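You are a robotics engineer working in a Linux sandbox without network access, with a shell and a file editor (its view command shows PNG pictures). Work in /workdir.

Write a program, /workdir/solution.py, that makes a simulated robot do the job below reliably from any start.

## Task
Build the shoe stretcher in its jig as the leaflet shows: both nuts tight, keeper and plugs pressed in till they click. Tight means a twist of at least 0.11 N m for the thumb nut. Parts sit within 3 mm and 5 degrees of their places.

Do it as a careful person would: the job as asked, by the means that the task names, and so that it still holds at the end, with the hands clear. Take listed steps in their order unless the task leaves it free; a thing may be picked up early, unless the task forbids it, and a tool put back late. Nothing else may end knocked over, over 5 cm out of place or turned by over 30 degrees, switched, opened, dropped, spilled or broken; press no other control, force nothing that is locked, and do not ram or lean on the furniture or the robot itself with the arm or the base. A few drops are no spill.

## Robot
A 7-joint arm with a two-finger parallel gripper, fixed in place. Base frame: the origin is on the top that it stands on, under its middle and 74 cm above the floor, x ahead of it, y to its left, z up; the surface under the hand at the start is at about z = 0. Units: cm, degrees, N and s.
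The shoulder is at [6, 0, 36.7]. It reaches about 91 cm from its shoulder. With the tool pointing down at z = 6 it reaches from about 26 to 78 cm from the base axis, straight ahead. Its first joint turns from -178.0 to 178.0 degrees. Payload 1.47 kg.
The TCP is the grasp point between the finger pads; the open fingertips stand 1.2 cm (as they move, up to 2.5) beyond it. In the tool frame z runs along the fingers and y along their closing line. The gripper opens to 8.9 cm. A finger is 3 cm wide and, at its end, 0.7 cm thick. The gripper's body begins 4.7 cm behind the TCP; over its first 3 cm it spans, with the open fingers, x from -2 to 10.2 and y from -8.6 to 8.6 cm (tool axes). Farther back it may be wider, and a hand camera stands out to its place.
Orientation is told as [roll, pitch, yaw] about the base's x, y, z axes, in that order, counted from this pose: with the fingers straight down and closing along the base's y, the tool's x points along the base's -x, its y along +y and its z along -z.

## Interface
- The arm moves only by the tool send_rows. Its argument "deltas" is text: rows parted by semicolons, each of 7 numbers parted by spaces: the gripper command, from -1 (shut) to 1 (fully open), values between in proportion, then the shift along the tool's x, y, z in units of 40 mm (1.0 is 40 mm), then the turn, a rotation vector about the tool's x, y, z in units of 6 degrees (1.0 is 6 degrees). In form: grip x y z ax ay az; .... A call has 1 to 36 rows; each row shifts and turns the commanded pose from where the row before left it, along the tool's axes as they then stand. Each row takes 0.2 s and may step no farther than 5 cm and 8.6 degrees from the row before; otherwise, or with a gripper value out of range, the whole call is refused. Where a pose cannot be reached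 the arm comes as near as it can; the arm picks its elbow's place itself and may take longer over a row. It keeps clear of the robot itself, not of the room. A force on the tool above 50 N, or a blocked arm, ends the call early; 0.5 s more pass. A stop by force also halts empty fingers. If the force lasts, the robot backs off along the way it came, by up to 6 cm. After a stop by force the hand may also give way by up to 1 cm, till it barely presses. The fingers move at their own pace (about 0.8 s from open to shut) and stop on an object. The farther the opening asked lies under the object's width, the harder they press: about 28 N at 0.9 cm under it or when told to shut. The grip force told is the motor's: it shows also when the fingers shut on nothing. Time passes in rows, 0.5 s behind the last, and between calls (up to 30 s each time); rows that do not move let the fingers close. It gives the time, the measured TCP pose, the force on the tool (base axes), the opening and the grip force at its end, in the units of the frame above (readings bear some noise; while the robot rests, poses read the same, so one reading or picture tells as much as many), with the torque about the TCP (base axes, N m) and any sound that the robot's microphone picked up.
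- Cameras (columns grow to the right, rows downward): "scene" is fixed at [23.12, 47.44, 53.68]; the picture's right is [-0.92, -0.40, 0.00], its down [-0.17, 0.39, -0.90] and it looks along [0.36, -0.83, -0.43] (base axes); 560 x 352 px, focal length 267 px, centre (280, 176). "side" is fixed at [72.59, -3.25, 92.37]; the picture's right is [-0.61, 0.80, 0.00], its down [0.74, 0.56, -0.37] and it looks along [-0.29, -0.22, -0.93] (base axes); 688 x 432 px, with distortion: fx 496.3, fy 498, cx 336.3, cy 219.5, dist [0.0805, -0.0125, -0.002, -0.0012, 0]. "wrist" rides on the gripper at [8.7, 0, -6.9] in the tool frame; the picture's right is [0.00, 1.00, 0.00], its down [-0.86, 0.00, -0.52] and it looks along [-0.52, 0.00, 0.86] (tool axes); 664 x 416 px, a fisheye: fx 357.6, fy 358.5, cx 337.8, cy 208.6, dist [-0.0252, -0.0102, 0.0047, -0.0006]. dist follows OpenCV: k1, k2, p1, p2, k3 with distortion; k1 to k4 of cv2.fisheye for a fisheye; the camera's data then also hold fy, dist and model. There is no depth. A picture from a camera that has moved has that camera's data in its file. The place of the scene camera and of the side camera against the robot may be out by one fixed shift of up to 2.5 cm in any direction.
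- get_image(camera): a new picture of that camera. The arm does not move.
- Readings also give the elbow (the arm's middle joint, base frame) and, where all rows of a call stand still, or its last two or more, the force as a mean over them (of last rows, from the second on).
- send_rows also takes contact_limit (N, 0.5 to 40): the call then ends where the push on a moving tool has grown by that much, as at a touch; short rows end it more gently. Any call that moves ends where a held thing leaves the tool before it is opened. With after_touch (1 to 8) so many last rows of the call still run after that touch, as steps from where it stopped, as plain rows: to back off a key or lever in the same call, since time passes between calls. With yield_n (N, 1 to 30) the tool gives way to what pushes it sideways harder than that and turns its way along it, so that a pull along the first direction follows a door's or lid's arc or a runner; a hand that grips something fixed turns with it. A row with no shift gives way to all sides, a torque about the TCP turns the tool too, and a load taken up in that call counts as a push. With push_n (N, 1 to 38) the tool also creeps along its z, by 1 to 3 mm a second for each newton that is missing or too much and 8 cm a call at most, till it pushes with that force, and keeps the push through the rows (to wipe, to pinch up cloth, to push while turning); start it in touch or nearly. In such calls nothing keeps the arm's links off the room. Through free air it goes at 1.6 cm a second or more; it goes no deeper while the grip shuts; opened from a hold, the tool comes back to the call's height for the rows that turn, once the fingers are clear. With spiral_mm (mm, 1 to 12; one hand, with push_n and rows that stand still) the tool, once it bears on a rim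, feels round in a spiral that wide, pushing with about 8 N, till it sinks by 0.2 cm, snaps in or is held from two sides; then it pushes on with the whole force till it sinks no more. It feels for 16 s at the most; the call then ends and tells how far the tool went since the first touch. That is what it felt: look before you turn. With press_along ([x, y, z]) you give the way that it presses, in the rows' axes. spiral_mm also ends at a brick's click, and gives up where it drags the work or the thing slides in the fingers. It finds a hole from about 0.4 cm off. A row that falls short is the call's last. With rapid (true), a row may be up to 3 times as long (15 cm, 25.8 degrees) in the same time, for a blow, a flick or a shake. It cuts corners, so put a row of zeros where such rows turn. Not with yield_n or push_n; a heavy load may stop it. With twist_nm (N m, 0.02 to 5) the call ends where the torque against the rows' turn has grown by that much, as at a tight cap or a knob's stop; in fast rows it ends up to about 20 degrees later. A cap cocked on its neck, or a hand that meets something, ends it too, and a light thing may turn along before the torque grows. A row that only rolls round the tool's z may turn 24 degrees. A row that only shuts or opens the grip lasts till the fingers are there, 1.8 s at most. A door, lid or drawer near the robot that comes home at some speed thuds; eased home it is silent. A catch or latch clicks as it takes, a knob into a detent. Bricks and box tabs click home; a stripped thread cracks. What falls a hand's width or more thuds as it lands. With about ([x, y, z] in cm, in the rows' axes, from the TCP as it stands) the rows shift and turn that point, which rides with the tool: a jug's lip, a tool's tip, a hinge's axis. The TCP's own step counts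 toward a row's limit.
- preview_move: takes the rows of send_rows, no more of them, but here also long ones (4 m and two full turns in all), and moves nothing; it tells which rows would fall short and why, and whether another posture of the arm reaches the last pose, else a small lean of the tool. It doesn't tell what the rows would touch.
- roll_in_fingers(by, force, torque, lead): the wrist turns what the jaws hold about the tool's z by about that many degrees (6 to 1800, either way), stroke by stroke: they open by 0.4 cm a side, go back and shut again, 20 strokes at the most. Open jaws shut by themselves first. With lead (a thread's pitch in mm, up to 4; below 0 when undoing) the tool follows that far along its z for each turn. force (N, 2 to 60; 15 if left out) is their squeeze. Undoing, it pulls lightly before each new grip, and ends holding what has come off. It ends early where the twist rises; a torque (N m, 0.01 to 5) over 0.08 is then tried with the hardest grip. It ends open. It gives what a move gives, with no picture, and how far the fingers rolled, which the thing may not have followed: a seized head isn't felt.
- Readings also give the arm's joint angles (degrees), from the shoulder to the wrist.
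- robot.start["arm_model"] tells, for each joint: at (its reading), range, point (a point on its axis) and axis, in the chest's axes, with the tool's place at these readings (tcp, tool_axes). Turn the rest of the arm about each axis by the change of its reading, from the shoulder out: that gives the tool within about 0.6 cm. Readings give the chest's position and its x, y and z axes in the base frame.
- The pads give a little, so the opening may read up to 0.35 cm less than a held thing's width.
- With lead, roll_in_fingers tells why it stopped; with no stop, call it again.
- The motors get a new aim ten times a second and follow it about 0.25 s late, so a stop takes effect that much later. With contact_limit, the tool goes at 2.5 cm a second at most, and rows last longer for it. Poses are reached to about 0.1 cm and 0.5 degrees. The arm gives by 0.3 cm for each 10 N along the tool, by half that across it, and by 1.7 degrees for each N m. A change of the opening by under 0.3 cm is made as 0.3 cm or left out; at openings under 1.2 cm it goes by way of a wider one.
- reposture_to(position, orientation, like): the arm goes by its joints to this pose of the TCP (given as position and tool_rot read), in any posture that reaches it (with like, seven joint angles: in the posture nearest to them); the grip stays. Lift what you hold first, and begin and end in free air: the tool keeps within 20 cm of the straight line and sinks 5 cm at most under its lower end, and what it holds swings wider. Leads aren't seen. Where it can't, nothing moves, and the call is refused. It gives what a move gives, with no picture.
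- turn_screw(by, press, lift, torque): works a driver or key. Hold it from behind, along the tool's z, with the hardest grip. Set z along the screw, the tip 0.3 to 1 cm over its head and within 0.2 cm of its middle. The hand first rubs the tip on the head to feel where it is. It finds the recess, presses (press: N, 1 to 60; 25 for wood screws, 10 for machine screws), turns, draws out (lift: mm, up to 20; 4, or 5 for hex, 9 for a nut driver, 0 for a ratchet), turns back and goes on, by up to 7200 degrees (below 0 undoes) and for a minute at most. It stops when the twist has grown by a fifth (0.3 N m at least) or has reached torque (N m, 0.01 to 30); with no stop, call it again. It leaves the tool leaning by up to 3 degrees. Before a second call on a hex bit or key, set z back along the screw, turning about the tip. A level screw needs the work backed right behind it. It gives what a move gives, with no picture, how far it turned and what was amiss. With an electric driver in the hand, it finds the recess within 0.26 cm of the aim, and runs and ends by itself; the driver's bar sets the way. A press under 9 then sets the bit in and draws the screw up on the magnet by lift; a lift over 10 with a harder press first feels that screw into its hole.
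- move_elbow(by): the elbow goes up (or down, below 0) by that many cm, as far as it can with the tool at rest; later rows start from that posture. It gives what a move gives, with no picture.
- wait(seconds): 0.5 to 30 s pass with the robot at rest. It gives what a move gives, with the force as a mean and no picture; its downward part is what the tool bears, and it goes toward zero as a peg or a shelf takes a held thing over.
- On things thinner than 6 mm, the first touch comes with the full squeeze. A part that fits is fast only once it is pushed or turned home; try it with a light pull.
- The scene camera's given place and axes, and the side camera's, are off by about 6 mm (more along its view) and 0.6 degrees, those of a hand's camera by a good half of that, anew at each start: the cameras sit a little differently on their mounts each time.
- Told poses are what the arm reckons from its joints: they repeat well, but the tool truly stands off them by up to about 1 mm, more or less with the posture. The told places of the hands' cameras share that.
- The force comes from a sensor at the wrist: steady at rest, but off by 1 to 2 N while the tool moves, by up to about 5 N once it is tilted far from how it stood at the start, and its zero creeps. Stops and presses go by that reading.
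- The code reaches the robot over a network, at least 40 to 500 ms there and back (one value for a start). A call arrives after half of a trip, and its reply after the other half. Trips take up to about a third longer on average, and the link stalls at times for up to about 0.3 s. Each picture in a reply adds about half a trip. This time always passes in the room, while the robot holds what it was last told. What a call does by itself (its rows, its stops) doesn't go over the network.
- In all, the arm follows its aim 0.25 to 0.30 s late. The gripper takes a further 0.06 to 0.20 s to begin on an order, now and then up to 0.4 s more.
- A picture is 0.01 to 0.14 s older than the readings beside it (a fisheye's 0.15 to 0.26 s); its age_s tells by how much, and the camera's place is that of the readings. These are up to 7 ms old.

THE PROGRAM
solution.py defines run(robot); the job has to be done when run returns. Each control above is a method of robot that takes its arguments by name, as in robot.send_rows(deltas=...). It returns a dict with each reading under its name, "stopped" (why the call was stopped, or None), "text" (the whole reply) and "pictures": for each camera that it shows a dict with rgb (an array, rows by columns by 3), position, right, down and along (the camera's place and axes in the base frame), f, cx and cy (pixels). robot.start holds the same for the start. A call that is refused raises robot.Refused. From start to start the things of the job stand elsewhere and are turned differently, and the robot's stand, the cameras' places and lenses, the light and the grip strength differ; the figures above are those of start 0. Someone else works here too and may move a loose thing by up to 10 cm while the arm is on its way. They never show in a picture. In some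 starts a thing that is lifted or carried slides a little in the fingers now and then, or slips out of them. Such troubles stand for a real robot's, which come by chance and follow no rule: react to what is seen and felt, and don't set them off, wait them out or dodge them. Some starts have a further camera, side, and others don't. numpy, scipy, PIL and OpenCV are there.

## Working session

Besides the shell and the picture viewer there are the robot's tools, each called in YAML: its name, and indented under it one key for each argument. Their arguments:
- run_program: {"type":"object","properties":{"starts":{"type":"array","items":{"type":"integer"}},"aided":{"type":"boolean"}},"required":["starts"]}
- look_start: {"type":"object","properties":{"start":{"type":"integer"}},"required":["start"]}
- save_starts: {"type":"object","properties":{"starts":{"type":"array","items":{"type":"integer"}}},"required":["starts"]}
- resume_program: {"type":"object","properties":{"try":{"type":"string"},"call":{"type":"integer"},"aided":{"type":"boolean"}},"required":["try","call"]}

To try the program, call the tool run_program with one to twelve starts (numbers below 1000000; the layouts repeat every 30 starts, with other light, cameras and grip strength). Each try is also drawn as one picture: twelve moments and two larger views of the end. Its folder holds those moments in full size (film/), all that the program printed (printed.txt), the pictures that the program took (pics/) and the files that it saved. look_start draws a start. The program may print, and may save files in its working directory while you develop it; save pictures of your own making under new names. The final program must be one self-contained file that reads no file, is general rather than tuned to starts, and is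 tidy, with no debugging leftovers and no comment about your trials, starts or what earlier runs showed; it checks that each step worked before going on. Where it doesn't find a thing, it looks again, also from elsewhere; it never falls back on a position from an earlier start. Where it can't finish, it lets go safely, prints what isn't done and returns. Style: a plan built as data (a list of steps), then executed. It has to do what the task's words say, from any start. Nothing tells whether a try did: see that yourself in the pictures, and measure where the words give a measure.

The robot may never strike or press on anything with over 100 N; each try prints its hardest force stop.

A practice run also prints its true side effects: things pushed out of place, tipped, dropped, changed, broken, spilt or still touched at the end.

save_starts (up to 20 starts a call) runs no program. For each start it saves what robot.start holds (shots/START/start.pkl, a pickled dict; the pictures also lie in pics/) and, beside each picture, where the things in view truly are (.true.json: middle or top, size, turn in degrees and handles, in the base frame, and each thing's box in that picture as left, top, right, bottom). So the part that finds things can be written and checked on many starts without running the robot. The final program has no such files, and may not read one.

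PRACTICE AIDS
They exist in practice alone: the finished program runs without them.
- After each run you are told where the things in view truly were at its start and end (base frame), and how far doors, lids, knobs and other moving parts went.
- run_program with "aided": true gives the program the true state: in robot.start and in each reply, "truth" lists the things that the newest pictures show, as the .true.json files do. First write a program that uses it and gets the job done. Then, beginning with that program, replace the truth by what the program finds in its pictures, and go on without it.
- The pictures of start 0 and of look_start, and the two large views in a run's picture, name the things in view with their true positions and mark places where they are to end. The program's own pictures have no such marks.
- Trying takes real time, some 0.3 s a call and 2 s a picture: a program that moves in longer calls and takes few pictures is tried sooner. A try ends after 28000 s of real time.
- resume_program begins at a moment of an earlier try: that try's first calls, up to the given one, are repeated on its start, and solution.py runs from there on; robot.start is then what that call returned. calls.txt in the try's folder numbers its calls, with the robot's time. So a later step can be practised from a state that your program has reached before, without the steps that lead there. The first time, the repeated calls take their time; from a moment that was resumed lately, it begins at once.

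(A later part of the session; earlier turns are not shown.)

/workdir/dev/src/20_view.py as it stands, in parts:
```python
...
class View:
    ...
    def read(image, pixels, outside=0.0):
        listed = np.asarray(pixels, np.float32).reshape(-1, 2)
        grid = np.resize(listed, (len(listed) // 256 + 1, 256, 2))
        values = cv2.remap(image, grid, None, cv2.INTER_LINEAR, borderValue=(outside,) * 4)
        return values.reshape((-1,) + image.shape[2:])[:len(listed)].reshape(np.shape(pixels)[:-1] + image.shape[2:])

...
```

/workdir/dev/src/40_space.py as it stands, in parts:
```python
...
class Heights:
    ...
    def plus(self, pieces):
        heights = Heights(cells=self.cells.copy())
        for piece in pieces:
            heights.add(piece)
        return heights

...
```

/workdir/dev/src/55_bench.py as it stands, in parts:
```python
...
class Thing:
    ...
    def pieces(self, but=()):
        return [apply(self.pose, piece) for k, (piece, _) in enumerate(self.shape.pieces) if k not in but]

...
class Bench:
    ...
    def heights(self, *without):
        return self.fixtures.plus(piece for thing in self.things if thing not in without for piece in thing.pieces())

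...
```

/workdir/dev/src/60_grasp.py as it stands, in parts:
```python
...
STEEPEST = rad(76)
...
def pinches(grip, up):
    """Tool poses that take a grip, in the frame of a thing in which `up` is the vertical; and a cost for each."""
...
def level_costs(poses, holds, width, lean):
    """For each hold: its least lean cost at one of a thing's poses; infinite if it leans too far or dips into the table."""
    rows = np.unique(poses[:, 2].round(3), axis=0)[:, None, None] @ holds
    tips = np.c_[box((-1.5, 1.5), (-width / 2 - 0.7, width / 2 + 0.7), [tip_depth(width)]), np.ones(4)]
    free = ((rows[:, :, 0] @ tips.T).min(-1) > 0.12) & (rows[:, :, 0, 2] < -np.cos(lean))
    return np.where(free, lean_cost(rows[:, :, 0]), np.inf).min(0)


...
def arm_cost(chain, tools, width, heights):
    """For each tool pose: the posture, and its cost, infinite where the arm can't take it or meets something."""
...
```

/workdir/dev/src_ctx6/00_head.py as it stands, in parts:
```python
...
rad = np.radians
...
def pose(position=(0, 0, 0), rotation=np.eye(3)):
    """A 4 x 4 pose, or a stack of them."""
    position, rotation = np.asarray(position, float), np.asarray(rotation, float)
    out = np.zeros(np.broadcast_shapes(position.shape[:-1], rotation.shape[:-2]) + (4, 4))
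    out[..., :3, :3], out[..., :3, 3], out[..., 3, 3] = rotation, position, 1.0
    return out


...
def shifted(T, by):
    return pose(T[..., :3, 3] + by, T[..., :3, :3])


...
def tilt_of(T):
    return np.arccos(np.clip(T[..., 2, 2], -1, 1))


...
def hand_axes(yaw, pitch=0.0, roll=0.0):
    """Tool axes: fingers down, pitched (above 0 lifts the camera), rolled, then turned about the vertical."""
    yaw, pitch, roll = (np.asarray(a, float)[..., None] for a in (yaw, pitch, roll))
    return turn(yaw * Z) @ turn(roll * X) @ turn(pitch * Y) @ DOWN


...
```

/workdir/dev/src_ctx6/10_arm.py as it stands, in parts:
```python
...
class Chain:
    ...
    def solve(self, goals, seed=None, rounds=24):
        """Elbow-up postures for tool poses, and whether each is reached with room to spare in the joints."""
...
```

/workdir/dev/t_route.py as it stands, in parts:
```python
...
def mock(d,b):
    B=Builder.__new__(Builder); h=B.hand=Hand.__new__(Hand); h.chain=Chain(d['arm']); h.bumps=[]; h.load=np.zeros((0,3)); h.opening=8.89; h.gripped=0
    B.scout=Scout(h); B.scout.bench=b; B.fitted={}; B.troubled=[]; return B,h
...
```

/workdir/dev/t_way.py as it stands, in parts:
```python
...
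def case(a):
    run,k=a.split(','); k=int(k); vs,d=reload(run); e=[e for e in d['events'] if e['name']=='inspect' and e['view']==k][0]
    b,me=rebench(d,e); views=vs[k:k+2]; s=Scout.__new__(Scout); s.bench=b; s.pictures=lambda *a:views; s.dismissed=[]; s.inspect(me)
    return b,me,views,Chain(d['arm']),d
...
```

run_program:
  starts: [3,14,15,16,17,18,19,20,21,22,23,24]
  aided: true

```text
start 3: the program ran to its end; ended at 1517 s after 559 calls; force stops 0; side effects: none; picture: runs/024_start3/film.png
truly, at the start (base frame, cm): toe half middle [69.7, -37.2, 2.2], turned -88.0 degrees; toe half middle [80.0, -24.2, 2.2], turned -81.0 degrees; heel block middle [28.1, -11.9, 2.3], turned -111.0 degrees; spreader spindle middle [40.9, -32.3, 2.4], turned 90.0 degrees; toe link middle [30.6, -40.9, 1.9], turned -180.0 degrees; brass keeper middle [26.2, -21.4, 0.9], turned -176.0 degrees; thumb nut middle [35.2, -46.1, 1.3], turned -103.0 degrees; bunion plug middle [52.6, -33.1, 1.0], turned -84.0 degrees; bunion plug middle [64.9, -35.8, 1.0], turned 174.0 degrees; thumb nut middle [26.0, -39.2, 1.3], turned -62.0 degrees; bunion plug middle [43.4, -46.6, 2.1], turned -9.0 degrees; bunion plug middle [12.2, -43.0, 1.0], turned 33.0 degrees; leaflet middle [45.3, -58.9, 13.3], turned 180.0 degrees; parts board middle [39.4, -40.6, 1.3], turned -180.0 degrees; brass spacer middle [9.0, -36.5, 0.7], turned 180.0 degrees; sanding sleeve middle [7.2, -27.5, 2.5], turned -180.0 degrees
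truly, at the end (base frame, cm): toe half middle [39.3, -21.8, 3.4], turned -180.0 degrees; toe half middle [39.2, -27.2, 3.4], turned -180.0 degrees; heel block middle [58.8, -24.5, 3.5], turned -179.0 degrees; spreader spindle middle [55.7, -24.5, 4.6], turned 180.0 degrees; toe link middle [33.7, -24.5, 4.2], turned 179.0 degrees; brass keeper middle [57.9, -24.5, 5.8], turned -179.0 degrees; thumb nut middle [33.7, -22.3, 4.9], turned -88.0 degrees; bunion plug middle [42.3, -26.6, 5.5], turned -79.0 degrees; bunion plug middle [37.1, -27.1, 4.1], turned 32.0 degrees; thumb nut middle [33.7, -26.7, 4.9], turned -62.0 degrees; bunion plug middle [37.1, -21.8, 4.1], turned -68.0 degrees; bunion plug middle [42.3, -22.3, 5.6], turned 88.0 degrees; parts board middle [39.4, -40.6, 1.3], turned -180.0 degrees; sanding sleeve middle [7.2, -27.5, 2.5], turned -180.0 degrees; leaflet middle [45.3, -58.9, 13.3], turned 180.0 degrees; brass spacer middle [9.0, -36.5, 0.7], turned 180.0 degrees
The shoe stretcher is built.

start 14: the program ran to its end; ended at 1420 s after 510 calls; force stops 0; side effects: none; picture: runs/024_start14/film.png
truly, at the start (base frame, cm): toe half middle [22.4, 65.2, 2.2], turned 0.0 degrees; toe half middle [23.2, 71.3, 2.2], turned 5.0 degrees; heel block middle [16.9, 18.2, 2.3], turned 20.0 degrees; spreader spindle middle [26.2, 46.0, 2.7], turned -10.0 degrees; toe link middle [40.0, 31.0, 1.9], turned -90.0 degrees; brass keeper middle [27.0, 21.1, 0.9], turned -73.0 degrees; thumb nut middle [23.4, 25.8, 0.5], turned 120.0 degrees; bunion plug middle [45.1, 69.3, 1.0], turned -47.0 degrees; bunion plug middle [44.5, 53.1, 2.1], turned -90.0 degrees; thumb nut middle [42.3, 38.9, 1.3], turned 176.0 degrees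; bunion plug middle [46.0, 16.8, 1.0], turned -3.0 degrees; bunion plug middle [38.0, 59.4, 1.8], turned -47.0 degrees; brass spacer middle [29.4, 17.1, 0.7], turned -64.0 degrees; parts board middle [39.7, 39.7, 1.3], turned -90.0 degrees
truly, at the end (base frame, cm): toe half middle [21.8, 39.2, 3.4], turned -90.0 degrees; toe half middle [27.2, 39.2, 3.4], turned -90.0 degrees; heel block middle [24.4, 58.8, 3.5], turned -89.0 degrees; spreader spindle middle [24.5, 55.7, 4.6], turned -90.0 degrees; toe link middle [24.5, 33.7, 4.2], turned -89.0 degrees; brass keeper middle [24.5, 57.9, 5.8], turned 91.0 degrees; thumb nut middle [26.7, 33.6, 4.9], turned 135.0 degrees; bunion plug middle [26.6, 42.2, 5.6], turned -106.0 degrees; bunion plug middle [21.9, 37.0, 4.1], turned -74.0 degrees; thumb nut middle [22.3, 33.6, 4.9], turned 179.0 degrees; bunion plug middle [27.1, 37.0, 4.2], turned 70.0 degrees; bunion plug middle [22.3, 42.2, 5.5], turned -44.0 degrees; parts board middle [39.8, 39.8, 1.3], turned -90.0 degrees; brass spacer middle [29.4, 17.1, 0.7], turned -64.0 degrees; sanding sleeve middle [27.5, 7.2, 2.5], turned -90.0 degrees; leaflet middle [58.4, 45.4, 13.3], turned -92.0 degrees
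The shoe stretcher is built.

start 15: the program ran to its end; ended at 2368 s after 737 calls; force stops 0; side effects: none; picture: runs/024_start15/film.png
truly, at the start (base frame, cm): toe half middle [6.3, 27.4, 2.2], turned 88.0 degrees; toe half middle [-1.4, 37.1, 2.2], turned 96.0 degrees; heel block middle [53.0, 17.4, 2.3], turned -95.0 degrees; spreader spindle middle [27.3, 36.5, 3.0], turned 0.0 degrees; toe link middle [44.0, 40.0, 1.9], turned 0.0 degrees; brass keeper middle [50.9, 42.3, 1.7], turned -49.0 degrees; thumb nut middle [45.6, 33.7, 1.3], turned 155.0 degrees; bunion plug middle [22.3, 31.9, 1.1], turned 167.0 degrees; bunion plug middle [36.1, 25.7, 2.2], turned 8.0 degrees; thumb nut middle [61.4, 42.6, 0.5], turned -93.0 degrees; bunion plug middle [13.7, 38.4, 1.8], turned 33.0 degrees; bunion plug middle [60.5, 30.7, 1.0], turned -167.0 degrees; leaflet middle [24.4, 58.9, 13.3], turned 3.0 degrees; parts board middle [35.3, 39.7, 1.3], turned 0.0 degrees
truly, at the end (base frame, cm): toe half middle [35.8, 21.7, 3.4], turned 0.0 degrees; toe half middle [35.8, 27.1, 3.4], turned 0.0 degrees; heel block middle [16.2, 24.5, 3.5], turned 0.0 degrees; spreader spindle middle [19.3, 24.5, 4.6], turned -1.0 degrees; toe link middle [41.4, 24.4, 4.2], turned 0.0 degrees; brass keeper middle [17.1, 24.6, 5.8], turned 1.0 degrees; thumb nut middle [41.3, 22.2, 4.9], turned 141.0 degrees; bunion plug middle [37.9, 21.8, 4.1], turned 106.0 degrees; bunion plug middle [38.0, 27.0, 4.2], turned -62.0 degrees; thumb nut middle [41.4, 26.6, 4.9], turned -94.0 degrees; bunion plug middle [32.7, 22.2, 5.6], turned -7.0 degrees; bunion plug middle [32.8, 26.6, 5.5], turned -149.0 degrees; parts board middle [35.3, 39.8, 1.3], turned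 0.0 degrees; sanding sleeve middle [67.8, 27.5, 2.5], turned 0.0 degrees; brass spacer middle [66.0, 36.5, 0.7], turned 0.0 degrees; leaflet middle [24.4, 58.9, 13.3], turned 3.0 degrees
The shoe stretcher is built.

start 16: the program ran to its end; ended at 468 s after 131 calls; force stops 0; side effects: none; picture: runs/024_start16/film.png
truly, at the start (base frame, cm): toe half middle [29.3, 68.5, 2.2], turned -5.0 degrees; toe half middle [35.9, 77.9, 2.2], turned 16.0 degrees; heel block middle [5.9, 23.4, 2.3], turned -90.0 degrees; spreader spindle middle [36.3, 48.5, 3.0], turned -91.0 degrees; toe link middle [39.4, 31.7, 1.9], turned -91.0 degrees; brass keeper middle [38.0, 13.4, 0.9], turned -158.0 degrees; thumb nut middle [44.1, 14.3, 0.5], turned -148.0 degrees; bunion plug middle [42.9, 60.5, 1.8], turned 114.0 degrees; bunion plug middle [47.1, 72.2, 1.0], turned -13.0 degrees; thumb nut middle [44.2, 40.4, 1.3], turned 129.0 degrees; bunion plug middle [28.3, 34.3, 2.2], turned 178.0 degrees; bunion plug middle [43.5, 69.4, 1.0], turned -114.0 degrees; brass spacer middle [36.4, 11.1, 0.7], turned -106.0 degrees; knurled nut middle [43.0, 3.5, 0.7], turned -90.0 degrees; sanding sleeve middle [27.5, 7.2, 2.5], turned -90.0 degrees; knurled nut middle [35.5, 2.0, 0.7], turned -90.0 degrees
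truly, at the end (base frame, cm): toe half middle [29.3, 68.5, 2.2], turned -5.0 degrees; toe half middle [35.9, 77.9, 2.2], turned 16.0 degrees; heel block middle [5.9, 23.4, 2.3], turned -90.0 degrees; spreader spindle middle [36.3, 48.5, 3.0], turned -91.0 degrees; toe link middle [39.4, 31.7, 1.9], turned -91.0 degrees; brass keeper middle [38.0, 13.4, 0.9], turned -158.0 degrees; thumb nut middle [44.1, 14.3, 0.5], turned -148.0 degrees; bunion plug middle [42.9, 60.5, 1.8], turned 114.0 degrees; bunion plug middle [47.1, 72.2, 1.0], turned -13.0 degrees; thumb nut middle [44.2, 40.4, 1.3], turned 129.0 degrees; bunion plug middle [7.8, 45.5, 1.0], turned -151.0 degrees; bunion plug middle [43.5, 69.4, 1.0], turned -114.0 degrees; leaflet middle [58.8, 46.6, 13.3], turned -93.0 degrees; parts board middle [39.4, 40.5, 1.3], turned -91.0 degrees
Stopped: no way to take the toe half. Not done: left toe half, right toe half, heel block, spindle, keeper, toe link, left nut, right nut, left instep plug, right instep plug, left front plug, right front plug.

start 17: the program ran to its end; ended at 1339 s after 463 calls; force stops 0; side effects: none; picture: runs/024_start17/film.png
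truly, at the start (base frame, cm): toe half middle [31.0, 1.6, 2.2], turned 4.0 degrees; toe half middle [26.3, 10.2, 2.2], turned 15.0 degrees; heel block middle [6.7, -52.3, 2.3], turned -173.0 degrees; spreader spindle middle [20.9, -22.1, 2.7], turned 4.0 degrees; toe link middle [35.0, -34.0, 1.9], turned -90.0 degrees; brass keeper middle [36.6, -51.1, 0.9], turned -42.0 degrees; thumb nut middle [41.3, -32.6, 1.3], turned 57.0 degrees; bunion plug middle [27.2, 19.7, 1.0], turned 122.0 degrees; bunion plug middle [38.9, 12.1, 1.0], turned 168.0 degrees; thumb nut middle [10.0, -39.0, 0.5], turned -21.0 degrees; bunion plug middle [34.7, -28.9, 1.8], turned -19.0 degrees; bunion plug middle [11.9, -31.4, 1.0], turned -101.0 degrees; sanding sleeve middle [22.5, -57.8, 2.5], turned -90.0 degrees; rubber drum middle [20.5, -66.5, 2.5], turned -90.0 degrees; brass spacer middle [31.5, -56.0, 0.7], turned -90.0 degrees; parts board middle [34.8, -25.2, 1.3], turned -90.0 degrees
truly, at the end (base frame, cm): toe half middle [16.8, -25.7, 3.4], turned -90.0 degrees; toe half middle [22.1, -25.7, 3.4], turned -90.0 degrees; heel block middle [19.5, -6.2, 3.5], turned -89.0 degrees; spreader spindle middle [19.5, -9.2, 4.6], turned -90.0 degrees; toe link middle [19.5, -31.3, 4.2], turned -90.0 degrees; brass keeper middle [19.5, -7.1, 5.8], turned -90.0 degrees; thumb nut middle [21.7, -31.3, 4.9], turned 26.0 degrees; bunion plug middle [17.3, -22.6, 5.5], turned 20.0 degrees; bunion plug middle [21.6, -22.7, 5.6], turned 96.0 degrees; thumb nut middle [17.2, -31.2, 4.9], turned -13.0 degrees; bunion plug middle [22.1, -27.9, 4.1], turned -35.0 degrees; bunion plug middle [16.8, -27.8, 4.2], turned -14.0 degrees; parts board middle [34.8, -25.2, 1.3], turned -90.0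 degrees; sanding sleeve middle [22.5, -57.8, 2.5], turned -90.0 degrees; brass spacer middle [31.5, -56.0, 0.7], turned -90.0 degrees; leaflet middle [54.4, -18.0, 13.3], turned -90.0 degrees
The shoe stretcher is built.

start 18: the program ran to its end; ended at 1218 s after 439 calls; force stops 0; side effects: none; picture: runs/024_start18/film.png
truly, at the start (base frame, cm): toe half middle [67.9, -27.1, 2.2], turned -80.0 degrees; toe half middle [79.5, -22.9, 2.2], turned -61.0 degrees; heel block middle [19.0, -25.6, 2.3], turned -130.0 degrees; spreader spindle middle [48.5, -37.0, 3.0], turned -179.0 degrees; toe link middle [31.8, -40.7, 1.9], turned -179.0 degrees; brass keeper middle [27.6, -18.3, 0.9], turned -41.0 degrees; thumb nut middle [39.3, -42.9, 1.3], turned 45.0 degrees; bunion plug middle [35.3, -43.3, 1.8], turned 81.0 degrees; bunion plug middle [68.8, -45.8, 1.0], turned 7.0 degrees; thumb nut middle [23.8, -40.3, 1.3], turned -151.0 degrees; bunion plug middle [45.3, -23.0, 2.2], turned -69.0 degrees; bunion plug middle [18.3, -40.8, 1.0], turned 31.0 degrees; parts board middle [40.6, -40.3, 1.3], turned -179.0 degrees; sanding sleeve middle [7.2, -27.5, 2.5], turned -180.0 degrees; brass spacer middle [9.0, -36.5, 0.7], turned 180.0 degrees; leaflet middle [47.0, -59.4, 13.3], turned 180.0 degrees
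truly, at the end (base frame, cm): toe half middle [39.2, -21.8, 3.4], turned -180.0 degrees; toe half middle [39.2, -27.1, 3.4], turned -180.0 degrees; heel block middle [58.7, -24.4, 3.5], turned -180.0 degrees; spreader spindle middle [55.7, -24.4, 4.6], turned -180.0 degrees; toe link middle [33.7, -24.5, 4.2], turned 180.0 degrees; brass keeper middle [57.8, -24.4, 5.8], turned 0.0 degrees; thumb nut middle [33.6, -22.3, 4.9], turned 44.0 degrees; bunion plug middle [42.3, -26.6, 5.5], turned 95.0 degrees; bunion plug middle [42.2, -22.3, 5.6], turned 126.0 degrees; thumb nut middle [33.7, -26.6, 4.9], turned -151.0 degrees; bunion plug middle [37.1, -27.0, 4.2], turned -74.0 degrees; bunion plug middle [37.0, -21.9, 4.2], turned 77.0 degrees; parts board middle [40.6, -40.3, 1.3], turned -179.0 degrees; sanding sleeve middle [7.2, -27.5, 2.5], turned -180.0 degrees; brass spacer middle [9.0, -36.5, 0.7], turned 180.0 degrees; leaflet middle [47.0, -59.4, 13.3], turned 180.0 degrees
The shoe stretcher is built.

start 19: the program ran to its end; ended at 1124 s after 390 calls; force stops 0; side effects: none; picture: runs/024_start19/film.png
truly, at the start (base frame, cm): toe half middle [14.3, 29.6, 2.2], turned 96.0 degrees; toe half middle [5.6, 34.8, 2.2], turned 98.0 degrees; heel block middle [69.4, 48.1, 2.3], turned -137.0 degrees; spreader spindle middle [32.3, 36.5, 3.0], turned 0.0 degrees; toe link middle [49.0, 40.0, 1.9], turned 0.0 degrees; brass keeper middle [65.5, 32.8, 0.9], turned -129.0 degrees; thumb nut middle [47.9, 32.3, 0.9], turned 153.0 degrees; bunion plug middle [44.9, 43.6, 1.8], turned 110.0 degrees; bunion plug middle [53.2, 42.6, 1.8], turned 19.0 degrees; thumb nut middle [48.8, 10.9, 0.5], turned 151.0 degrees; bunion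 plug middle [57.1, 31.2, 1.0], turned -33.0 degrees; bunion plug middle [16.3, 44.1, 1.0], turned -162.0 degrees; leaflet middle [31.7, 57.9, 13.3], turned 0.0 degrees; parts board middle [40.3, 39.7, 1.3], turned 0.0 degrees
truly, at the end (base frame, cm): toe half middle [10.0, 22.9, 2.2], turned 97.0 degrees; toe half middle [40.7, 27.2, 3.4], turned -1.0 degrees; heel block middle [69.4, 48.1, 2.3], turned -137.0 degrees; spreader spindle middle [32.3, 36.5, 3.0], turned 0.0 degrees; toe link middle [49.0, 40.0, 1.9], turned 0.0 degrees; brass keeper middle [65.5, 32.8, 0.9], turned -129.0 degrees; thumb nut middle [47.9, 32.3, 0.9], turned 153.0 degrees; bunion plug middle [44.9, 43.6, 1.8], turned 110.0 degrees; bunion plug middle [53.2, 42.6, 1.8], turned 19.0 degrees; thumb nut middle [48.8, 10.9, 0.5], turned 151.0 degrees; bunion plug middle [57.1, 31.2, 1.0], turned -33.0 degrees; bunion plug middle [16.3, 44.1, 1.0], turned -162.0 degrees; leaflet middle [31.7, 57.9, 13.3], turned 0.0 degrees
Stopped: no toe half to be found. Not done: right toe half, heel block, spindle, keeper, toe link, left nut, right nut, left instep plug, right instep plug, left front plug, right front plug.

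start 20: the program ran to its end; ended at 1583 s after 534 calls; force stops 0; side effects: none; picture: runs/024_start20/film.png
truly, at the start (base frame, cm): toe half middle [28.6, 56.8, 2.2], turned 18.0 degrees; toe half middle [31.3, 65.6, 2.2], turned -4.0 degrees; heel block middle [6.4, 26.4, 2.3], turned -178.0 degrees; spreader spindle middle [29.1, 17.3, 2.5], turned 109.0 degrees; toe link middle [39.5, 19.5, 1.9], turned -90.0 degrees; brass keeper middle [46.2, 12.5, 1.1], turned -128.0 degrees; thumb nut middle [42.4, 25.6, 1.3], turned -156.0 degrees; bunion plug middle [44.5, 64.9, 1.0], turned 80.0 degrees; bunion plug middle [37.7, 71.0, 1.0], turned 32.0 degrees; thumb nut middle [41.6, 42.1, 1.3], turned -38.0 degrees; bunion plug middle [21.2, 32.8, 2.3], turned 30.0 degrees; bunion plug middle [44.1, 57.8, 1.0], turned -82.0 degrees; parts board middle [39.2, 28.2, 1.3], turned -90.0 degrees
truly, at the end (base frame, cm): toe half middle [21.8, 29.2, 3.4], turned -90.0 degrees; toe half middle [27.1, 29.2, 3.4], turned -90.0 degrees; heel block middle [24.4, 48.8, 3.5], turned -89.0 degrees; spreader spindle middle [24.5, 45.7, 4.6], turned -90.0 degrees; toe link middle [24.4, 23.6, 4.2], turned -90.0 degrees; brass keeper middle [24.4, 47.9, 5.8], turned -89.0 degrees; thumb nut middle [22.3, 23.7, 4.9], turned -162.0 degrees; bunion plug middle [26.6, 32.3, 5.6], turned 62.0 degrees; bunion plug middle [22.3, 32.3, 5.5], turned 134.0 degrees; thumb nut middle [26.6, 23.7, 4.9], turned -149.0 degrees; bunion plug middle [21.9, 27.0, 4.2], turned -118.0 degrees; bunion plug middle [27.0, 27.0, 4.2], turned -94.0 degrees; parts board middle [39.2, 28.2, 1.3], turned -90.0 degrees; sanding sleeve middle [27.5, -2.8, 2.5], turned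 -90.0 degrees; brass spacer middle [36.5, -1.0, 0.7], turned -90.0 degrees; leaflet middle [59.2, 41.9, 13.3], turned -91.0 degrees
The shoe stretcher is built.

start 21: the program ran to its end; ended at 2092 s after 809 calls; force stops 0; side effects: none; picture: runs/024_start21/film.png
truly, at the start (base frame, cm): toe half middle [14.8, 27.5, 2.2], turned 53.0 degrees; toe half middle [8.7, 31.1, 2.2], turned 42.0 degrees; heel block middle [42.8, -6.1, 2.3], turned 125.0 degrees; spreader spindle middle [33.8, 18.5, 3.0], turned -48.0 degrees; toe link middle [47.7, 8.5, 1.9], turned -48.0 degrees; brass keeper middle [36.2, -12.6, 0.9], turned 130.0 degrees; thumb nut middle [43.7, 3.9, 1.3], turned -4.0 degrees; bunion plug middle [31.2, 8.3, 2.2], turned 175.0 degrees; bunion plug middle [29.9, 32.3, 1.8], turned 114.0 degrees; thumb nut middle [30.0, -9.1, 0.5], turned 124.0 degrees; bunion plug middle [9.8, 39.6, 1.0], turned 14.0 degrees; bunion plug middle [29.9, 1.6, 2.2], turned 142.0 degrees; sanding sleeve middle [56.8, -17.9, 2.5], turned -45.0 degrees; brass spacer middle [61.9, -10.3, 0.7], turned -45.0 degrees; rubber drum middle [61.5, -25.5, 2.5], turned -45.0 degrees; knurled nut middle [66.1, -15.9, 0.7], turned -45.0 degrees
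truly, at the end (base frame, cm): toe half middle [30.1, 0.7, 3.4], turned -46.0 degrees; toe half middle [33.9, 4.5, 3.4], turned -45.0 degrees; heel block middle [18.3, 16.5, 3.5], turned -45.0 degrees; spreader spindle middle [20.4, 14.4, 4.6], turned -45.0 degrees; toe link middle [35.8, -1.3, 4.2], turned -46.0 degrees; brass keeper middle [18.9, 15.8, 5.8], turned 136.0 degrees; thumb nut middle [43.7, 3.9, 1.3], turned -4.0 degrees; bunion plug middle [45.4, -17.4, 1.0], turned 112.0 degrees; bunion plug middle [29.9, 32.3, 1.8], turned 114.0 degrees; thumb nut middle [30.0, -9.1, 0.5], turned 124.0 degrees; bunion plug middle [9.8, 39.6, 1.0], turned 14.0 degrees; bunion plug middle [42.5, -25.8, 1.0], turned 107.0 degrees; leaflet middle [53.5, 31.5, 13.3], turned -45.0 degrees
Stopped: no toe link to be found. Not done: toe link, left nut, right nut, left instep plug, right instep plug, left front plug, right front plug.

start 22: the program ran to its end; ended at 1368 s after 540 calls; force stops 0; side effects: none; picture: runs/024_start22/film.png
truly, at the start (base frame, cm): toe half middle [71.2, 23.2, 2.2], turned -38.0 degrees; toe half middle [75.2, 39.9, 2.2], turned 17.0 degrees; heel block middle [26.8, -3.5, 2.3], turned -70.0 degrees; spreader spindle middle [39.7, 15.3, 2.8], turned 26.0 degrees; toe link middle [49.8, -6.4, 1.9], turned -134.0 degrees; brass keeper middle [38.6, -11.3, 1.7], turned -150.0 degrees; thumb nut middle [36.4, -17.4, 0.5], turned -12.0 degrees; bunion plug middle [63.2, 11.0, 1.8], turned -21.0 degrees; bunion plug middle [54.1, 3.4, 1.8], turned 82.0 degrees; thumb nut middle [42.1, -4.4, 1.3], turned 18.0 degrees; bunion plug middle [51.6, -19.4, 1.0], turned 125.0 degrees; bunion plug middle [69.8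, 16.6, 1.8], turned -73.0 degrees; parts board middle [55.7, 0.1, 1.3], turned -134.0 degrees
truly, at the end (base frame, cm): toe half middle [43.2, 12.4, 3.4], turned -135.0 degrees; toe half middle [47.0, 8.5, 3.4], turned -135.0 degrees; heel block middle [59.0, 24.2, 3.5], turned -135.0 degrees; spreader spindle middle [56.7, 22.0, 4.6], turned -135.0 degrees; toe link middle [46.4, 1.4, 0.6], turned 136.0 degrees; brass keeper middle [58.3, 23.6, 5.8], turned 45.0 degrees; thumb nut middle [36.4, -17.4, 0.5], turned -12.0 degrees; bunion plug middle [63.2, 11.0, 1.8], turned -21.0 degrees; bunion plug middle [54.1, 3.4, 1.8], turned 82.0 degrees; thumb nut middle [42.1, -4.4, 1.3], turned 18.0 degrees; bunion plug middle [51.6, -19.4, 1.0], turned 125.0 degrees; bunion plug middle [69.8, 16.6, 1.8], turned -73.0 degrees; leaflet middle [83.1, 0.3, 13.3], turned -132.0 degrees; parts board middle [55.7, 0.1, 1.3], turned -134.0 degrees
Stopped: no toe link to be found. Not done: toe link, left nut, right nut, left instep plug, right instep plug, left front plug, right front plug.

start 23: the program ran to its end; ended at 1667 s after 567 calls; force stops 0; side effects: none; picture: runs/024_start23/film.png
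truly, at the start (base frame, cm): toe half middle [12.4, 35.3, 2.2], turned 76.0 degrees; toe half middle [0.9, 27.1, 2.2], turned 105.0 degrees; heel block middle [54.2, 12.9, 2.3], turned 7.0 degrees; spreader spindle middle [42.1, 16.4, 2.1], turned 113.0 degrees; toe link middle [49.0, 40.0, 1.9], turned 0.0 degrees; brass keeper middle [43.2, 44.5, 1.7], turned -132.0 degrees; thumb nut middle [60.4, 50.0, 0.5], turned -24.0 degrees; bunion plug middle [47.0, 31.8, 1.0], turned -98.0 degrees; bunion plug middle [9.2, 47.5, 1.0], turned 124.0 degrees; thumb nut middle [67.6, 44.6, 0.5], turned -34.0 degrees; bunion plug middle [28.1, 42.3, 1.8], turned 130.0 degrees; bunion plug middle [3.9, 44.0, 1.0], turned 56.0 degrees; parts board middle [40.3, 39.8, 1.3], turned 0.0 degrees; sanding sleeve middle [72.8, 27.5, 2.5], turned 0.0 degrees
truly, at the end (base frame, cm): toe half middle [40.7, 21.8, 3.4], turned 0.0 degrees; toe half middle [40.7, 27.1, 3.4], turned 0.0 degrees; heel block middle [21.1, 24.6, 3.5], turned 0.0 degrees; spreader spindle middle [24.2, 24.5, 4.6], turned 0.0 degrees; toe link middle [46.3, 24.5, 4.2], turned 1.0 degrees; brass keeper middle [22.0, 24.6, 5.8], turned 0.0 degrees; thumb nut middle [46.2, 22.3, 4.9], turned -33.0 degrees; bunion plug middle [42.8, 21.9, 4.2], turned -104.0 degrees; bunion plug middle [37.6, 22.3, 5.6], turned 26.0 degrees; thumb nut middle [46.2, 26.6, 4.9], turned -69.0 degrees; bunion plug middle [42.8, 27.0, 4.1], turned 48.0 degrees; bunion plug middle [37.6, 26.6, 5.5], turned 8.0 degrees; parts board middle [40.2, 39.8, 1.3], turned 0.0 degrees; sanding sleeve middle [72.8, 27.5, 2.5], turned 0.0 degrees; brass spacer middle [71.0, 36.5, 0.7], turned 0.0 degrees; leaflet middle [33.0, 59.4, 13.3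], turned 0.0 degrees
The shoe stretcher is built.

start 24: the program ran to its end; ended at 1469 s after 517 calls; force stops 0; side effects: none; picture: runs/024_start24/film.png
truly, at the start (base frame, cm): toe half middle [7.9, 33.3, 2.2], turned 92.0 degrees; toe half middle [-4.0, 27.2, 2.2], turned 102.0 degrees; heel block middle [54.2, 15.3, 2.3], turned -81.0 degrees; spreader spindle middle [40.2, 16.0, 2.1], turned 110.0 degrees; toe link middle [44.0, 40.0, 1.9], turned 0.0 degrees; brass keeper middle [60.3, 43.8, 0.9], turned 127.0 degrees; thumb nut middle [57.4, 21.2, 0.5], turned 24.0 degrees; bunion plug middle [10.2, 46.2, 1.0], turned -64.0 degrees; bunion plug middle [21.9, 44.5, 2.1], turned 0.0 degrees; thumb nut middle [20.2, 38.4, 1.3], turned -101.0 degrees; bunion plug middle [41.5, 45.8, 1.8], turned 135.0 degrees; bunion plug middle [34.9, 31.6, 0.9], turned 152.0 degrees; sanding sleeve middle [67.8, 27.5, 2.5], turned 0.0 degrees; rubber drum middle [76.5, 25.5, 2.5], turned 0.0 degrees; parts board middle [35.3, 39.7, 1.3], turned 0.0 degrees; brass spacer middle [66.0, 36.5, 0.7], turned 0.0 degrees
truly, at the end (base frame, cm): toe half middle [35.7, 21.7, 3.4], turned 0.0 degrees; toe half middle [35.7, 27.1, 3.4], turned 0.0 degrees; heel block middle [16.1, 24.5, 3.5], turned 1.0 degrees; spreader spindle middle [19.2, 24.5, 4.6], turned 0.0 degrees; toe link middle [41.3, 24.5, 4.2], turned 0.0 degrees; brass keeper middle [17.0, 24.5, 5.8], turned -179.0 degrees; thumb nut middle [41.3, 22.2, 4.9], turned 10.0 degrees; bunion plug middle [32.7, 26.6, 5.5], turned -100.0 degrees; bunion plug middle [37.9, 27.0, 4.2], turned -35.0 degrees; thumb nut middle [41.3, 26.6, 4.9], turned -144.0 degrees; bunion plug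 middle [32.6, 22.2, 5.5], turned 130.0 degrees; bunion plug middle [37.8, 21.8, 4.1], turned -10.0 degrees; parts board middle [35.3, 39.7, 1.3], turned 0.0 degrees; sanding sleeve middle [67.8, 27.5, 2.5], turned 0.0 degrees; brass spacer middle [66.0, 36.5, 0.7], turned 0.0 degrees; leaflet middle [33.7, 60.0, 13.3], turned 0.0 degrees
The shoe stretcher is built.
```

```bash
cd /workdir/dev; ./sm 024_start16 024_start19 024_start21 024_start22 | cut -c1-330; ./sm 024_start3 024_start14 024_start15 024_start17 024_start18 024_start20 024_start23 024_start24 | grep '==\|!!\|NUDGE\|gone\|FORCE\|short' | cut -c1-260
```

```text
== 024_start16
Ltoe#21: ASIDE(plug t0) T-0.10 ASIDE(half t0) NUDGE !!no way to take the toe half 
Ltoe#55: ASIDE(half t0) NUDGE !!no way to take the toe half 
Ltoe#69: NUDGE ASIDE(half t0) NUDGE !!no way to take the toe half 
Ltoe#81: ASIDE(half t0) NUDGE !!no way to take the toe half 
Ltoe#93: ASIDE(half t0) NUDGE !!no way to take the toe half 
Ltoe#105: NUDGE ASIDE(half t0) NUDGE !!no way to take the toe half 
Ltoe#117: ASIDE(half t0) NUDGE !!no way to take the toe half 
end calls 131 views 39 clock 468 cpu 58
== 024_start19
Ltoe#15: l0/0 T0.41 SP[0.07, -0.11, -0.06] | chk [-0.07, 0.06, 0.04] a0.82
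Rtoe#43: gone(half) !!no toe half to be found 
Rtoe#92: gone(plug) !!no toe half to be found 
Rtoe#141: gone(plug) gone(half) !!no toe half to be found 
Rtoe#198: gone(plug) !!no toe half to be found 
Rtoe#245: gone(plug) !!no toe half to be found 
Rtoe#294: gone(plug) !!no toe half to be found 
Rtoe#343: !!no toe half to be found 
end calls 390 views 148 clock 1124 cpu 115
== 024_start21
Ltoe#24: ASIDE(plug t0) T-0.04 ASIDE(plug t0) T-0.05 l15/15 HAND[0.04, -0.09, 0.22] t9 T0.27 SP[0.23, -0.26, -0.02] | chk [0.1, -0.02, 0.07] a0.79
Rtoe#89: l10/10 T0.04 | chk [0.25, -0.14, 0.06] a0.78
heel block#112: ASIDE(block t0) T-0.01 l35/35 T0.49 SP[0.07, -0.01, -0.01] | chk [0.22, -0.16, -0.02] a0.94
spindle#161: l20/20 HAND[-0.18, 0.14, 1.15] t48 T2.57 SP[-0.14, 0.07, 1.2] HAND[-0.2, 0.13, 1.11] t46 !!a part slipped out of the fingers 
spindle#198: l17/23 HAND[-0.05, 0.28, 1.12] t37 T3.63 SP[0.91, 0.64, 1.27] HAND[-0.24, 0.02, 0.59] t42 T1.27 SP[0.24, 0.01, -0.28] | chk [0.08, -0.0, -0.03] a0.60
keeper#235: l30/30 T0.21 0N noclick -0.17 PRESS T0.28 15N* | chk [0.1, -0.01, -0.02] a0.70
toe link#286: l10/10 T1.84>1.71 T1.73>1.72 T1.74>1.74 T1.74>1.72 T1.72>1.72 T1.72>1.72 T0.49 !!the toe link is not home | chk [0.02, 0.01, 0.18] a0.50
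toe link#363: gone(link) gone(link) !!no toe link to be found 
toe link#431: gone(plug) gone(link) gone(link) !!no toe link to be found 
toe link#515: gone(plug) gone(link) gone(link) !!no toe link to be found 
toe link#591: gone(plug) gone(link) gone(link) !!no toe link to be found 
toe link#662: gone(plug) gone(link) gone(link) !!no toe link to be found 
toe link#736: gone(plug) gone(link) gone(link) !!no toe link to be found 
end calls 809 views 223 clock 2092 cpu 192
== 024_start22
Ltoe#17: ASIDE(spindle t35) T0.01 ASIDE(half t0) T0.07 l0/0 T0.02 | chk [0.02, 0.07, -0.01] a0.82
Rtoe#79: l5/5 T-0.01 | chk [-0.01, -0.01, 0.02] a0.90
heel block#108: l15/15 T0.00 | chk [0.08, 0.01, -0.05] a1.00
spindle#134: l0/0 T0.04 | chk [0.06, -0.06, -0.1] a0.64
keeper#160: ASIDE(keeper t89) !!a part slipped out of the fingers 
keeper#181: ASIDE(keeper t180) T0.43 ASIDE(keeper t90) !!a part slipped out of the fingers 
keeper#217: l65/25 !!a part slipped out of the fingers 
keeper#242: ASIDE(keeper t90) T0.11 l0/0 HAND[0.2, 0.07, -0.1] t1 T0.12 11N* | chk [-0.02, -0.0, -0.1] a0.90
toe link#295: l0/0 !!a part slipped out of the fingers 
toe link#317: ASIDE(link t0) NUDGE !!no way to take the toe link 
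toe link#327: gone(link) gone(link) ASIDE(link t0) NUDGE !!no way to take the toe link 
toe link#359: !!no toe link to be found 
toe link#400: gone(link) ASIDE(link t0) NUDGE !!no way to take the toe link 
toe link#421: gone(link) gone(link) ASIDE(link t0) NUDGE !!no way to take the toe link 
toe link#483: gone(link) !!no toe link to be found 
end calls 540 views 156 clock 1368 cpu 114
== 024_start3
LfrontP#399: ASIDE(plug t51) NUDGE T- T- ASIDE(plug t171) T0.35 l63/30 T0.86>0.60 @[-0.01, 0.0] 30N noclick 0.14 PRESS T0.70 12N* | chk [0.08, 0.02, -0.08] a0.91
== 024_start14
== 024_start15
Ltoe#15: ASIDE(plug t0) !!a part slipped out of the fingers 
keeper#137: l15/15 !!a part slipped out of the fingers 
LinstepP#298: ASIDE(plug t180) !!a part slipped out of the fingers 
LfrontP#391: !!the fingers missed the plug 
LfrontP#408: ASIDE(plug t180) T-0.03 ASIDE(plug t93) T0.62 gone(plug) ASIDE(plug t180) T- gone(plug) gone(plug) gone(plug) gone(plug) gone(plug) gone(plug) gone(plug) gone(plug) gone(plug) gone(plug) gone(plug) ASIDE(plug t180) !!the fingers missed the plug 
LfrontP#563: NUDGE T- T-0.18 NUDGE T- T- ASIDE(plug t171) !!a part slipped out of the fingers 
LfrontP#608: gone(plug) l63/30 T0.70>0.60 @[0.04, 0.04] 28N noclick 0.18 PRESS T0.66 10N* | chk [-0.01, -0.01, 0.06] a0.89
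RfrontP#662: gone(plug) ASIDE(plug t93) T-0.02 l26/25 T0.87>0.61 @[0.12, 0.04] 21N noclick -0.03 PRESS T0.67 18N* | chk [0.17, -0.03, -0.02] a0.76
== 024_start17
== 024_start18
== 024_start20
LfrontP#388: ASIDE(plug t98) T0.59 l16/35 !!a part slipped out of the fingers 
== 024_start23
toe link#170: gone(link) l0/0 T0.37 | chk [-0.04, -0.17, 0.01] a0.65
LinstepP#284: l0/0 !!a part slipped out of the fingers 
RfrontP#433: gone(plug) ASIDE(plug t180) !!the fingers missed the plug 
RfrontP#460: ASIDE(plug t180) !!the fingers missed the plug 
RfrontP#479: NUDGE T- T- ASIDE(plug t171) T- ASIDE(plug t93) T0.65 l0/0 T0.73>0.58 @[0.07, 0.01] 10N* | chk [-0.03, 0.01, -0.02] a0.91
== 024_start24
LfrontP#373: ASIDE(plug t93) NUDGE T- T- l0/0 T0.73>0.60 @[0.05, 0.05] 8N* | chk [-0.06, 0.05, -0.03] a0.90
RfrontP#420: gone(plug) ASIDE(plug t93) !!a part slipped out of the fingers 
```

```bash
cd /workdir/dev; export OMP_NUM_THREADS=1; ./iv 024_start16 | head -3| cut -c1-200; ./iv 024_start19 | head -5| cut -c1-200; ./lg 024_start21 'check *toe link' 12 250;  ./lg 024_start22 'do *toe link' 40 220 | grep -v '^ *#\|touch'
```

```text
v8 True <plug [11.61  3.77  1.2 ] y88.8 t0.0 s0.84> TRUE bunion plug d[-0.02 -0.02  0.  ] dyaw -179.2 tilt 0
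v11 True <toe half [-31.96  11.43   0.01] y106.1 t0.0 s5.31> TRUE toe half d[-0.02 -0.04 -0.04] dyaw 0.1 tilt 0
v15 True <toe half [-31.96  11.43   0.02] y105.9 t0.0 s5.63> TRUE toe half d[-0.02 -0.04 -0.03] dyaw -0.0 tilt 0
v7 True <toe half [-28.38  10.33   0.  ] y98.1 t0.0 s5.98> TRUE toe half d[ 0.04  0.01 -0.05] dyaw 0.2 tilt 0
v13 False <toe half [-19.74   5.1   -0.04] y96.0 t0.9 s6.10> TRUE toe half d[ 4.33  6.65 -0.09] dyaw -1.0 tilt 0
v33 False <plug [-15.05  -6.52   1.68] y133.9 t51.0 s0.64> TRUE toe half d[ 8.45 -4.42  0.11] dyaw 36.9 tilt 0
v52 False <plug [-14.97  -6.47   1.68] y140.9 t51.0 s0.57> TRUE toe half d[ 8.46 -4.44  0.1 ] dyaw 43.9 tilt 0
v67 False <toe half [-10.8   20.43   1.62] y2.3 t2.5 s4.72> TRUE bunion plug d[6.84 0.77 2.77] dyaw 164.3 tilt 0
  > check  toe link [call 345, t 784]
    fit toe half (v67, v68) moved [0.02 0.04 0.1 ] [-0.   -0.   -0.33] agreed 0.99 -> [7.05 2.76 1.3 ] y-0.4 t0.0 T toe half d[-0.02 -0.02  0.05] dyaw -0.4 tilt 0
    fit toe half (v67, v68) moved [0.05 0.04 0.09] [-0.    0.   -0.32] agreed 0.97 -> [ 7.03 -2.63  1.29] y-0.6 t0.0 T toe half d[-0.05 -0.01  0.04] dyaw 0.4 tilt 0
    fit toe link (v67, v68) moved [ 0.04 -0.01  0.21] [-2.71 -3.73 -0.92] agreed 0.47 -> [12.64  0.04  4.19] y178.8 t4.6 T toe link d[ 0.1  -0.09  0.19] dyaw 179.8 tilt 0
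    fit toe half (v67, v68, v69, v70) moved [0.03 0.01 0.11] [-0.   -0.    0.15] agreed 0.93 -> [7.06 2.79 1.31] y-0.3 t0.0 T toe half d[ 0.01 -0.01  0.06] dyaw -0.3 tilt 0
    fit toe half (v67, v68, v69, v70) moved [0.03 0.02 0.11] [-0.  -0.   0.1] agreed 0.93 -> [ 7.03 -2.59  1.31] y-0.5 t0.0 T toe half d[-0.01  0.01  0.06] dyaw 0.5 tilt 0
    fit toe link (v67, v68, v69, v70) moved [0.02 0.01 0.18] [-2.03 -3.88 -1.32] agreed 0.50 -> [12.62  0.09  4.16] y178.3 t4.4 T toe link d[ 0.12 -0.04  0.16] dyaw 179.3 tilt 0
    TROUBLE the toe link is not home
  TROUBLE the toe link is not home
> recover  [call 354, t 801]
  notice_small - <thumb nut [14.28 -9.14  0.45] y82.2 t90.1 s0.74>
  notice_small - <thumb nut [14.84  9.68  1.44] y34.7 t90.2 s0.76>
> do  toe link [call 295, t 694]
  > inspect  <toe link [15.36 15.22  1.63] y-179.3 t0.5 s0.99> [call 295, t 694]
    notice_small - <thumb nut [19.7   8.76  1.28] y111.8 t90.0 s0.71>
    notice_small + <thumb nut [19.25  8.87  1.17] y-65.3 t90.0 s0.91>  TRUE thumb nut d[ 0.13  0.02 -0.13] dyaw 141.7 tilt 0
  < inspect True <toe link [15.34 15.19  1.73] y-179.0 t0.0 s0.99> TRUE toe link d[0.07 0.02 0.03] dyaw -180.0 tilt 0
  < choose_grasp <grasp c0.07 w1.8 open 3.2/3.2 lean 0/0 q[ -8.  31.  -0. 133.   0.  17.  36.]>
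  > take  <toe link [15.34 15.19  1.73] y-179.0 t0.0 s0.99>  [call 299, t 706]
    fit toe link (v67) moved [-0.   -0.03 -0.  ] [ 0.    0.   -0.09] agreed 0.83 -> [15.36 15.21  1.73] y-179.1 t0.0 T toe link d[ 0.07 -0.01  0.03] dyaw 179.9 tilt 0
  > insert  toe link [call 306, t 719]
    TROUBLE a part slipped out of the fingers
  TROUBLE a part slipped out of the fingers
> recover  [call 307, t 721]
  notice_small - <plug [ 5.66 12.29  1.17] y-105.5 t50.9 s0.96>
  notice_small - <thumb nut [19.25  8.87  1.17] y-65.3 t90.0 s0.91>
  notice_small + <thumb nut [18.76  8.52  1.35] y164.1 t90.2 s0.89>  TRUE thumb nut d[0.2  0.07 0.05] dyaw 11.1 tilt 0
  notice_small + <plug [ 6.39 11.43  1.27] y-175.7 t50.8 s0.98>  TRUE bunion plug d[-0.06 -0.2   0.1 ] dyaw -32.7 tilt 0
  notice_small - <thumb nut [18.76  8.52  1.35] y164.1 t90.2 s0.89>
  notice_small - <plug [ 6.39 11.43  1.27] y-175.7 t50.8 s0.98>
  notice_small + <toe link [12.23  7.2   0.23] y-89.0 t0.1 s0.67>  TRUE toe link d[ 0.02  0.07 -0.17] dyaw -0.0 tilt 153
  notice_small + <thumb nut [18.74  8.43  1.13] y-39.4 t89.9 s0.65>  TRUE thumb nut d[ 0.18  0.11 -0.17] dyaw 167.6 tilt 0
  notice_small + <plug [ 5.24 10.33  1.11] y84.4 t50.9 s0.80>  TRUE bunion plug d[-0.04  0.2  -0.06] dyaw -132.6 tilt 0
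> do  toe link [call 317, t 743]
  > inspect  <toe link [12.23  7.2   0.23] y-89.0 t0.1 s0.67> [call 317, t 743]
    notice_small - <thumb nut [18.74  8.43  1.13] y-39.4 t89.9 s0.65>
    notice_small + <thumb nut [19.11  7.88  1.15] y53.5 t90.0 s0.72>  TRUE thumb nut d[ 0.1   0.05 -0.15] dyaw -99.5 tilt 0
  < inspect True <toe link [12.3   7.2   0.46] y-88.7 t0.0 s0.57> TRUE toe link d[-0.03  0.02  0.06] dyaw 0.3 tilt 153
  < choose_grasp None
  < choose_grasp None
  > put_aside  <toe link [12.3   7.2   0.46] y-88.7 t0.0 s0.57>  [call 322, t 759]
    < choose_grasp None
    > nudge  <toe link [12.3   7.2   0.46] y-88.7 t0.0 s0.57> [call 322, t 759]
    TROUBLE no way to take the toe link
  TROUBLE no way to take the toe link
> recover  [call 322, t 759]
  notice_small - <plug [ 5.24 10.33  1.11] y84.4 t50.9 s0.80>
  notice_small - <thumb nut [19.11  7.88  1.15] y53.5 t90.0 s0.72>
  notice_small + <thumb nut [18.84  8.63  1.25] y149.2 t90.2 s0.71>  TRUE thumb nut d[ 0.18  0.04 -0.06] dyaw -3.8 tilt 0
  notice_small + <plug [ 4.84 12.15  1.26] y-56.9 t50.8 s0.89>  TRUE bunion plug d[ 0.28 -0.05  0.09] dyaw 86.1 tilt 0
```

View /workdir/runs/024_start16/film.png

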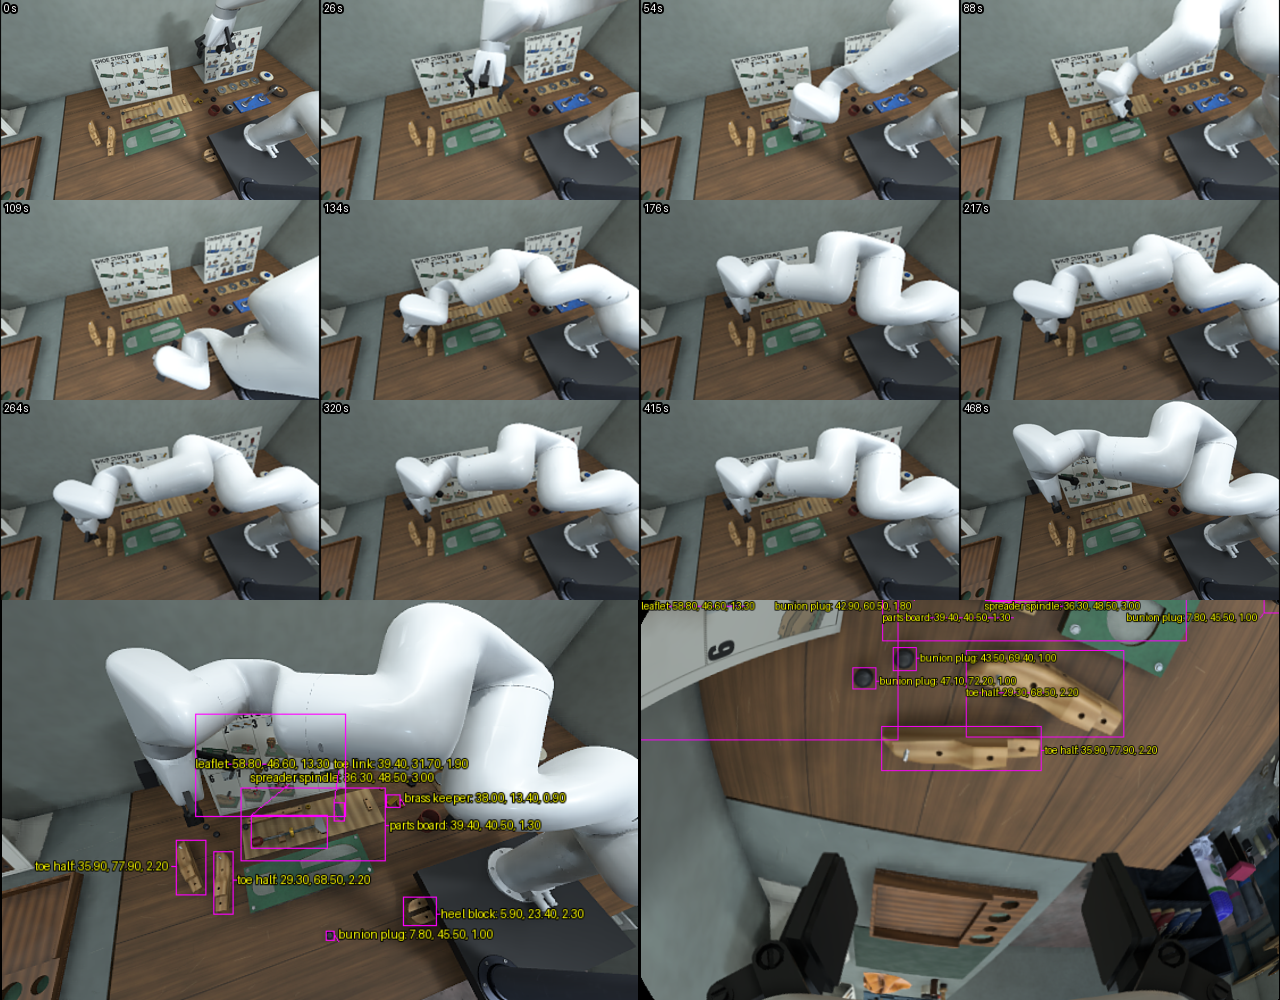

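```bash
cd /workdir/dev; export OMP_NUM_THREADS=1; cat > t_x.py <<'EOF'
exec(open('/workdir/dev/t_way.py').read().split("if __name__")[0]); exec(open('/workdir/dev/t_route.py').read().split("if __name__")[0].split('\n',2)[2])
b,me,views,chain,d=case('024_start16,11'); B,h=mock(d,b)
H=b.fixtures
for gi,grip in enumerate(me.shape.grips):
    holds,costs=pinches(grip,Z); picks=me.pose@holds; lv=np.isfinite(level_costs(me.pose[None],holds,grip.width,STEEPEST)); picks=picks[lv]
    q,ok=chain.solve(picks); ok2=chain.solve(shifted(picks,6*Z),q,8)[1]; _,c=arm_cost(chain,picks,grip.width,H.plus(me.pieces())); _,c2=arm_cost(chain,picks,grip.width,b.heights())
    print(gi,len(picks),'reach',ok.sum(),(ok&ok2).sum(),'arm',np.isfinite(c).sum(),np.isfinite(c2).sum(),'leans',sorted(set((180-np.degrees(tilt_of(picks[ok]))).round())), 'q',np.degrees(q[ok][:2]).round())
# reach as a function of lean
for lean in (20,30,40,50,60,70):
    r=np.arange(70,95,.25); T=pose(np.c_[6+r,0*r,0*r+2.5],hand_axes(0,rad(lean))); T2=pose(np.c_[6+r,0*r,0*r+2.5],hand_axes(0,rad(-lean)))
    for A in (T,T2):
        q,ok=chain.solve(A); 
        if ok.any() and A[0,0,2]>0: print(lean,r[ok].max(),np.degrees(q[ok][-1]).round())
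EOF
timeout 400 python t_x.py
```

```text
0 514 reach 0 0 arm 0 0 leans [] q []
1 626 reach 0 0 arm 0 0 leans [] q []
2 526 reach 0 0 arm 0 0 leans [] q []
3 10440 reach 12 12 arm 1 1 leans [np.float64(45.0), np.float64(50.0)] q [[  64.   94.   -0.   32.  -32.    4. -147.]
 [  64.   94.   -0.   32.  -30.    5. -149.]]
```

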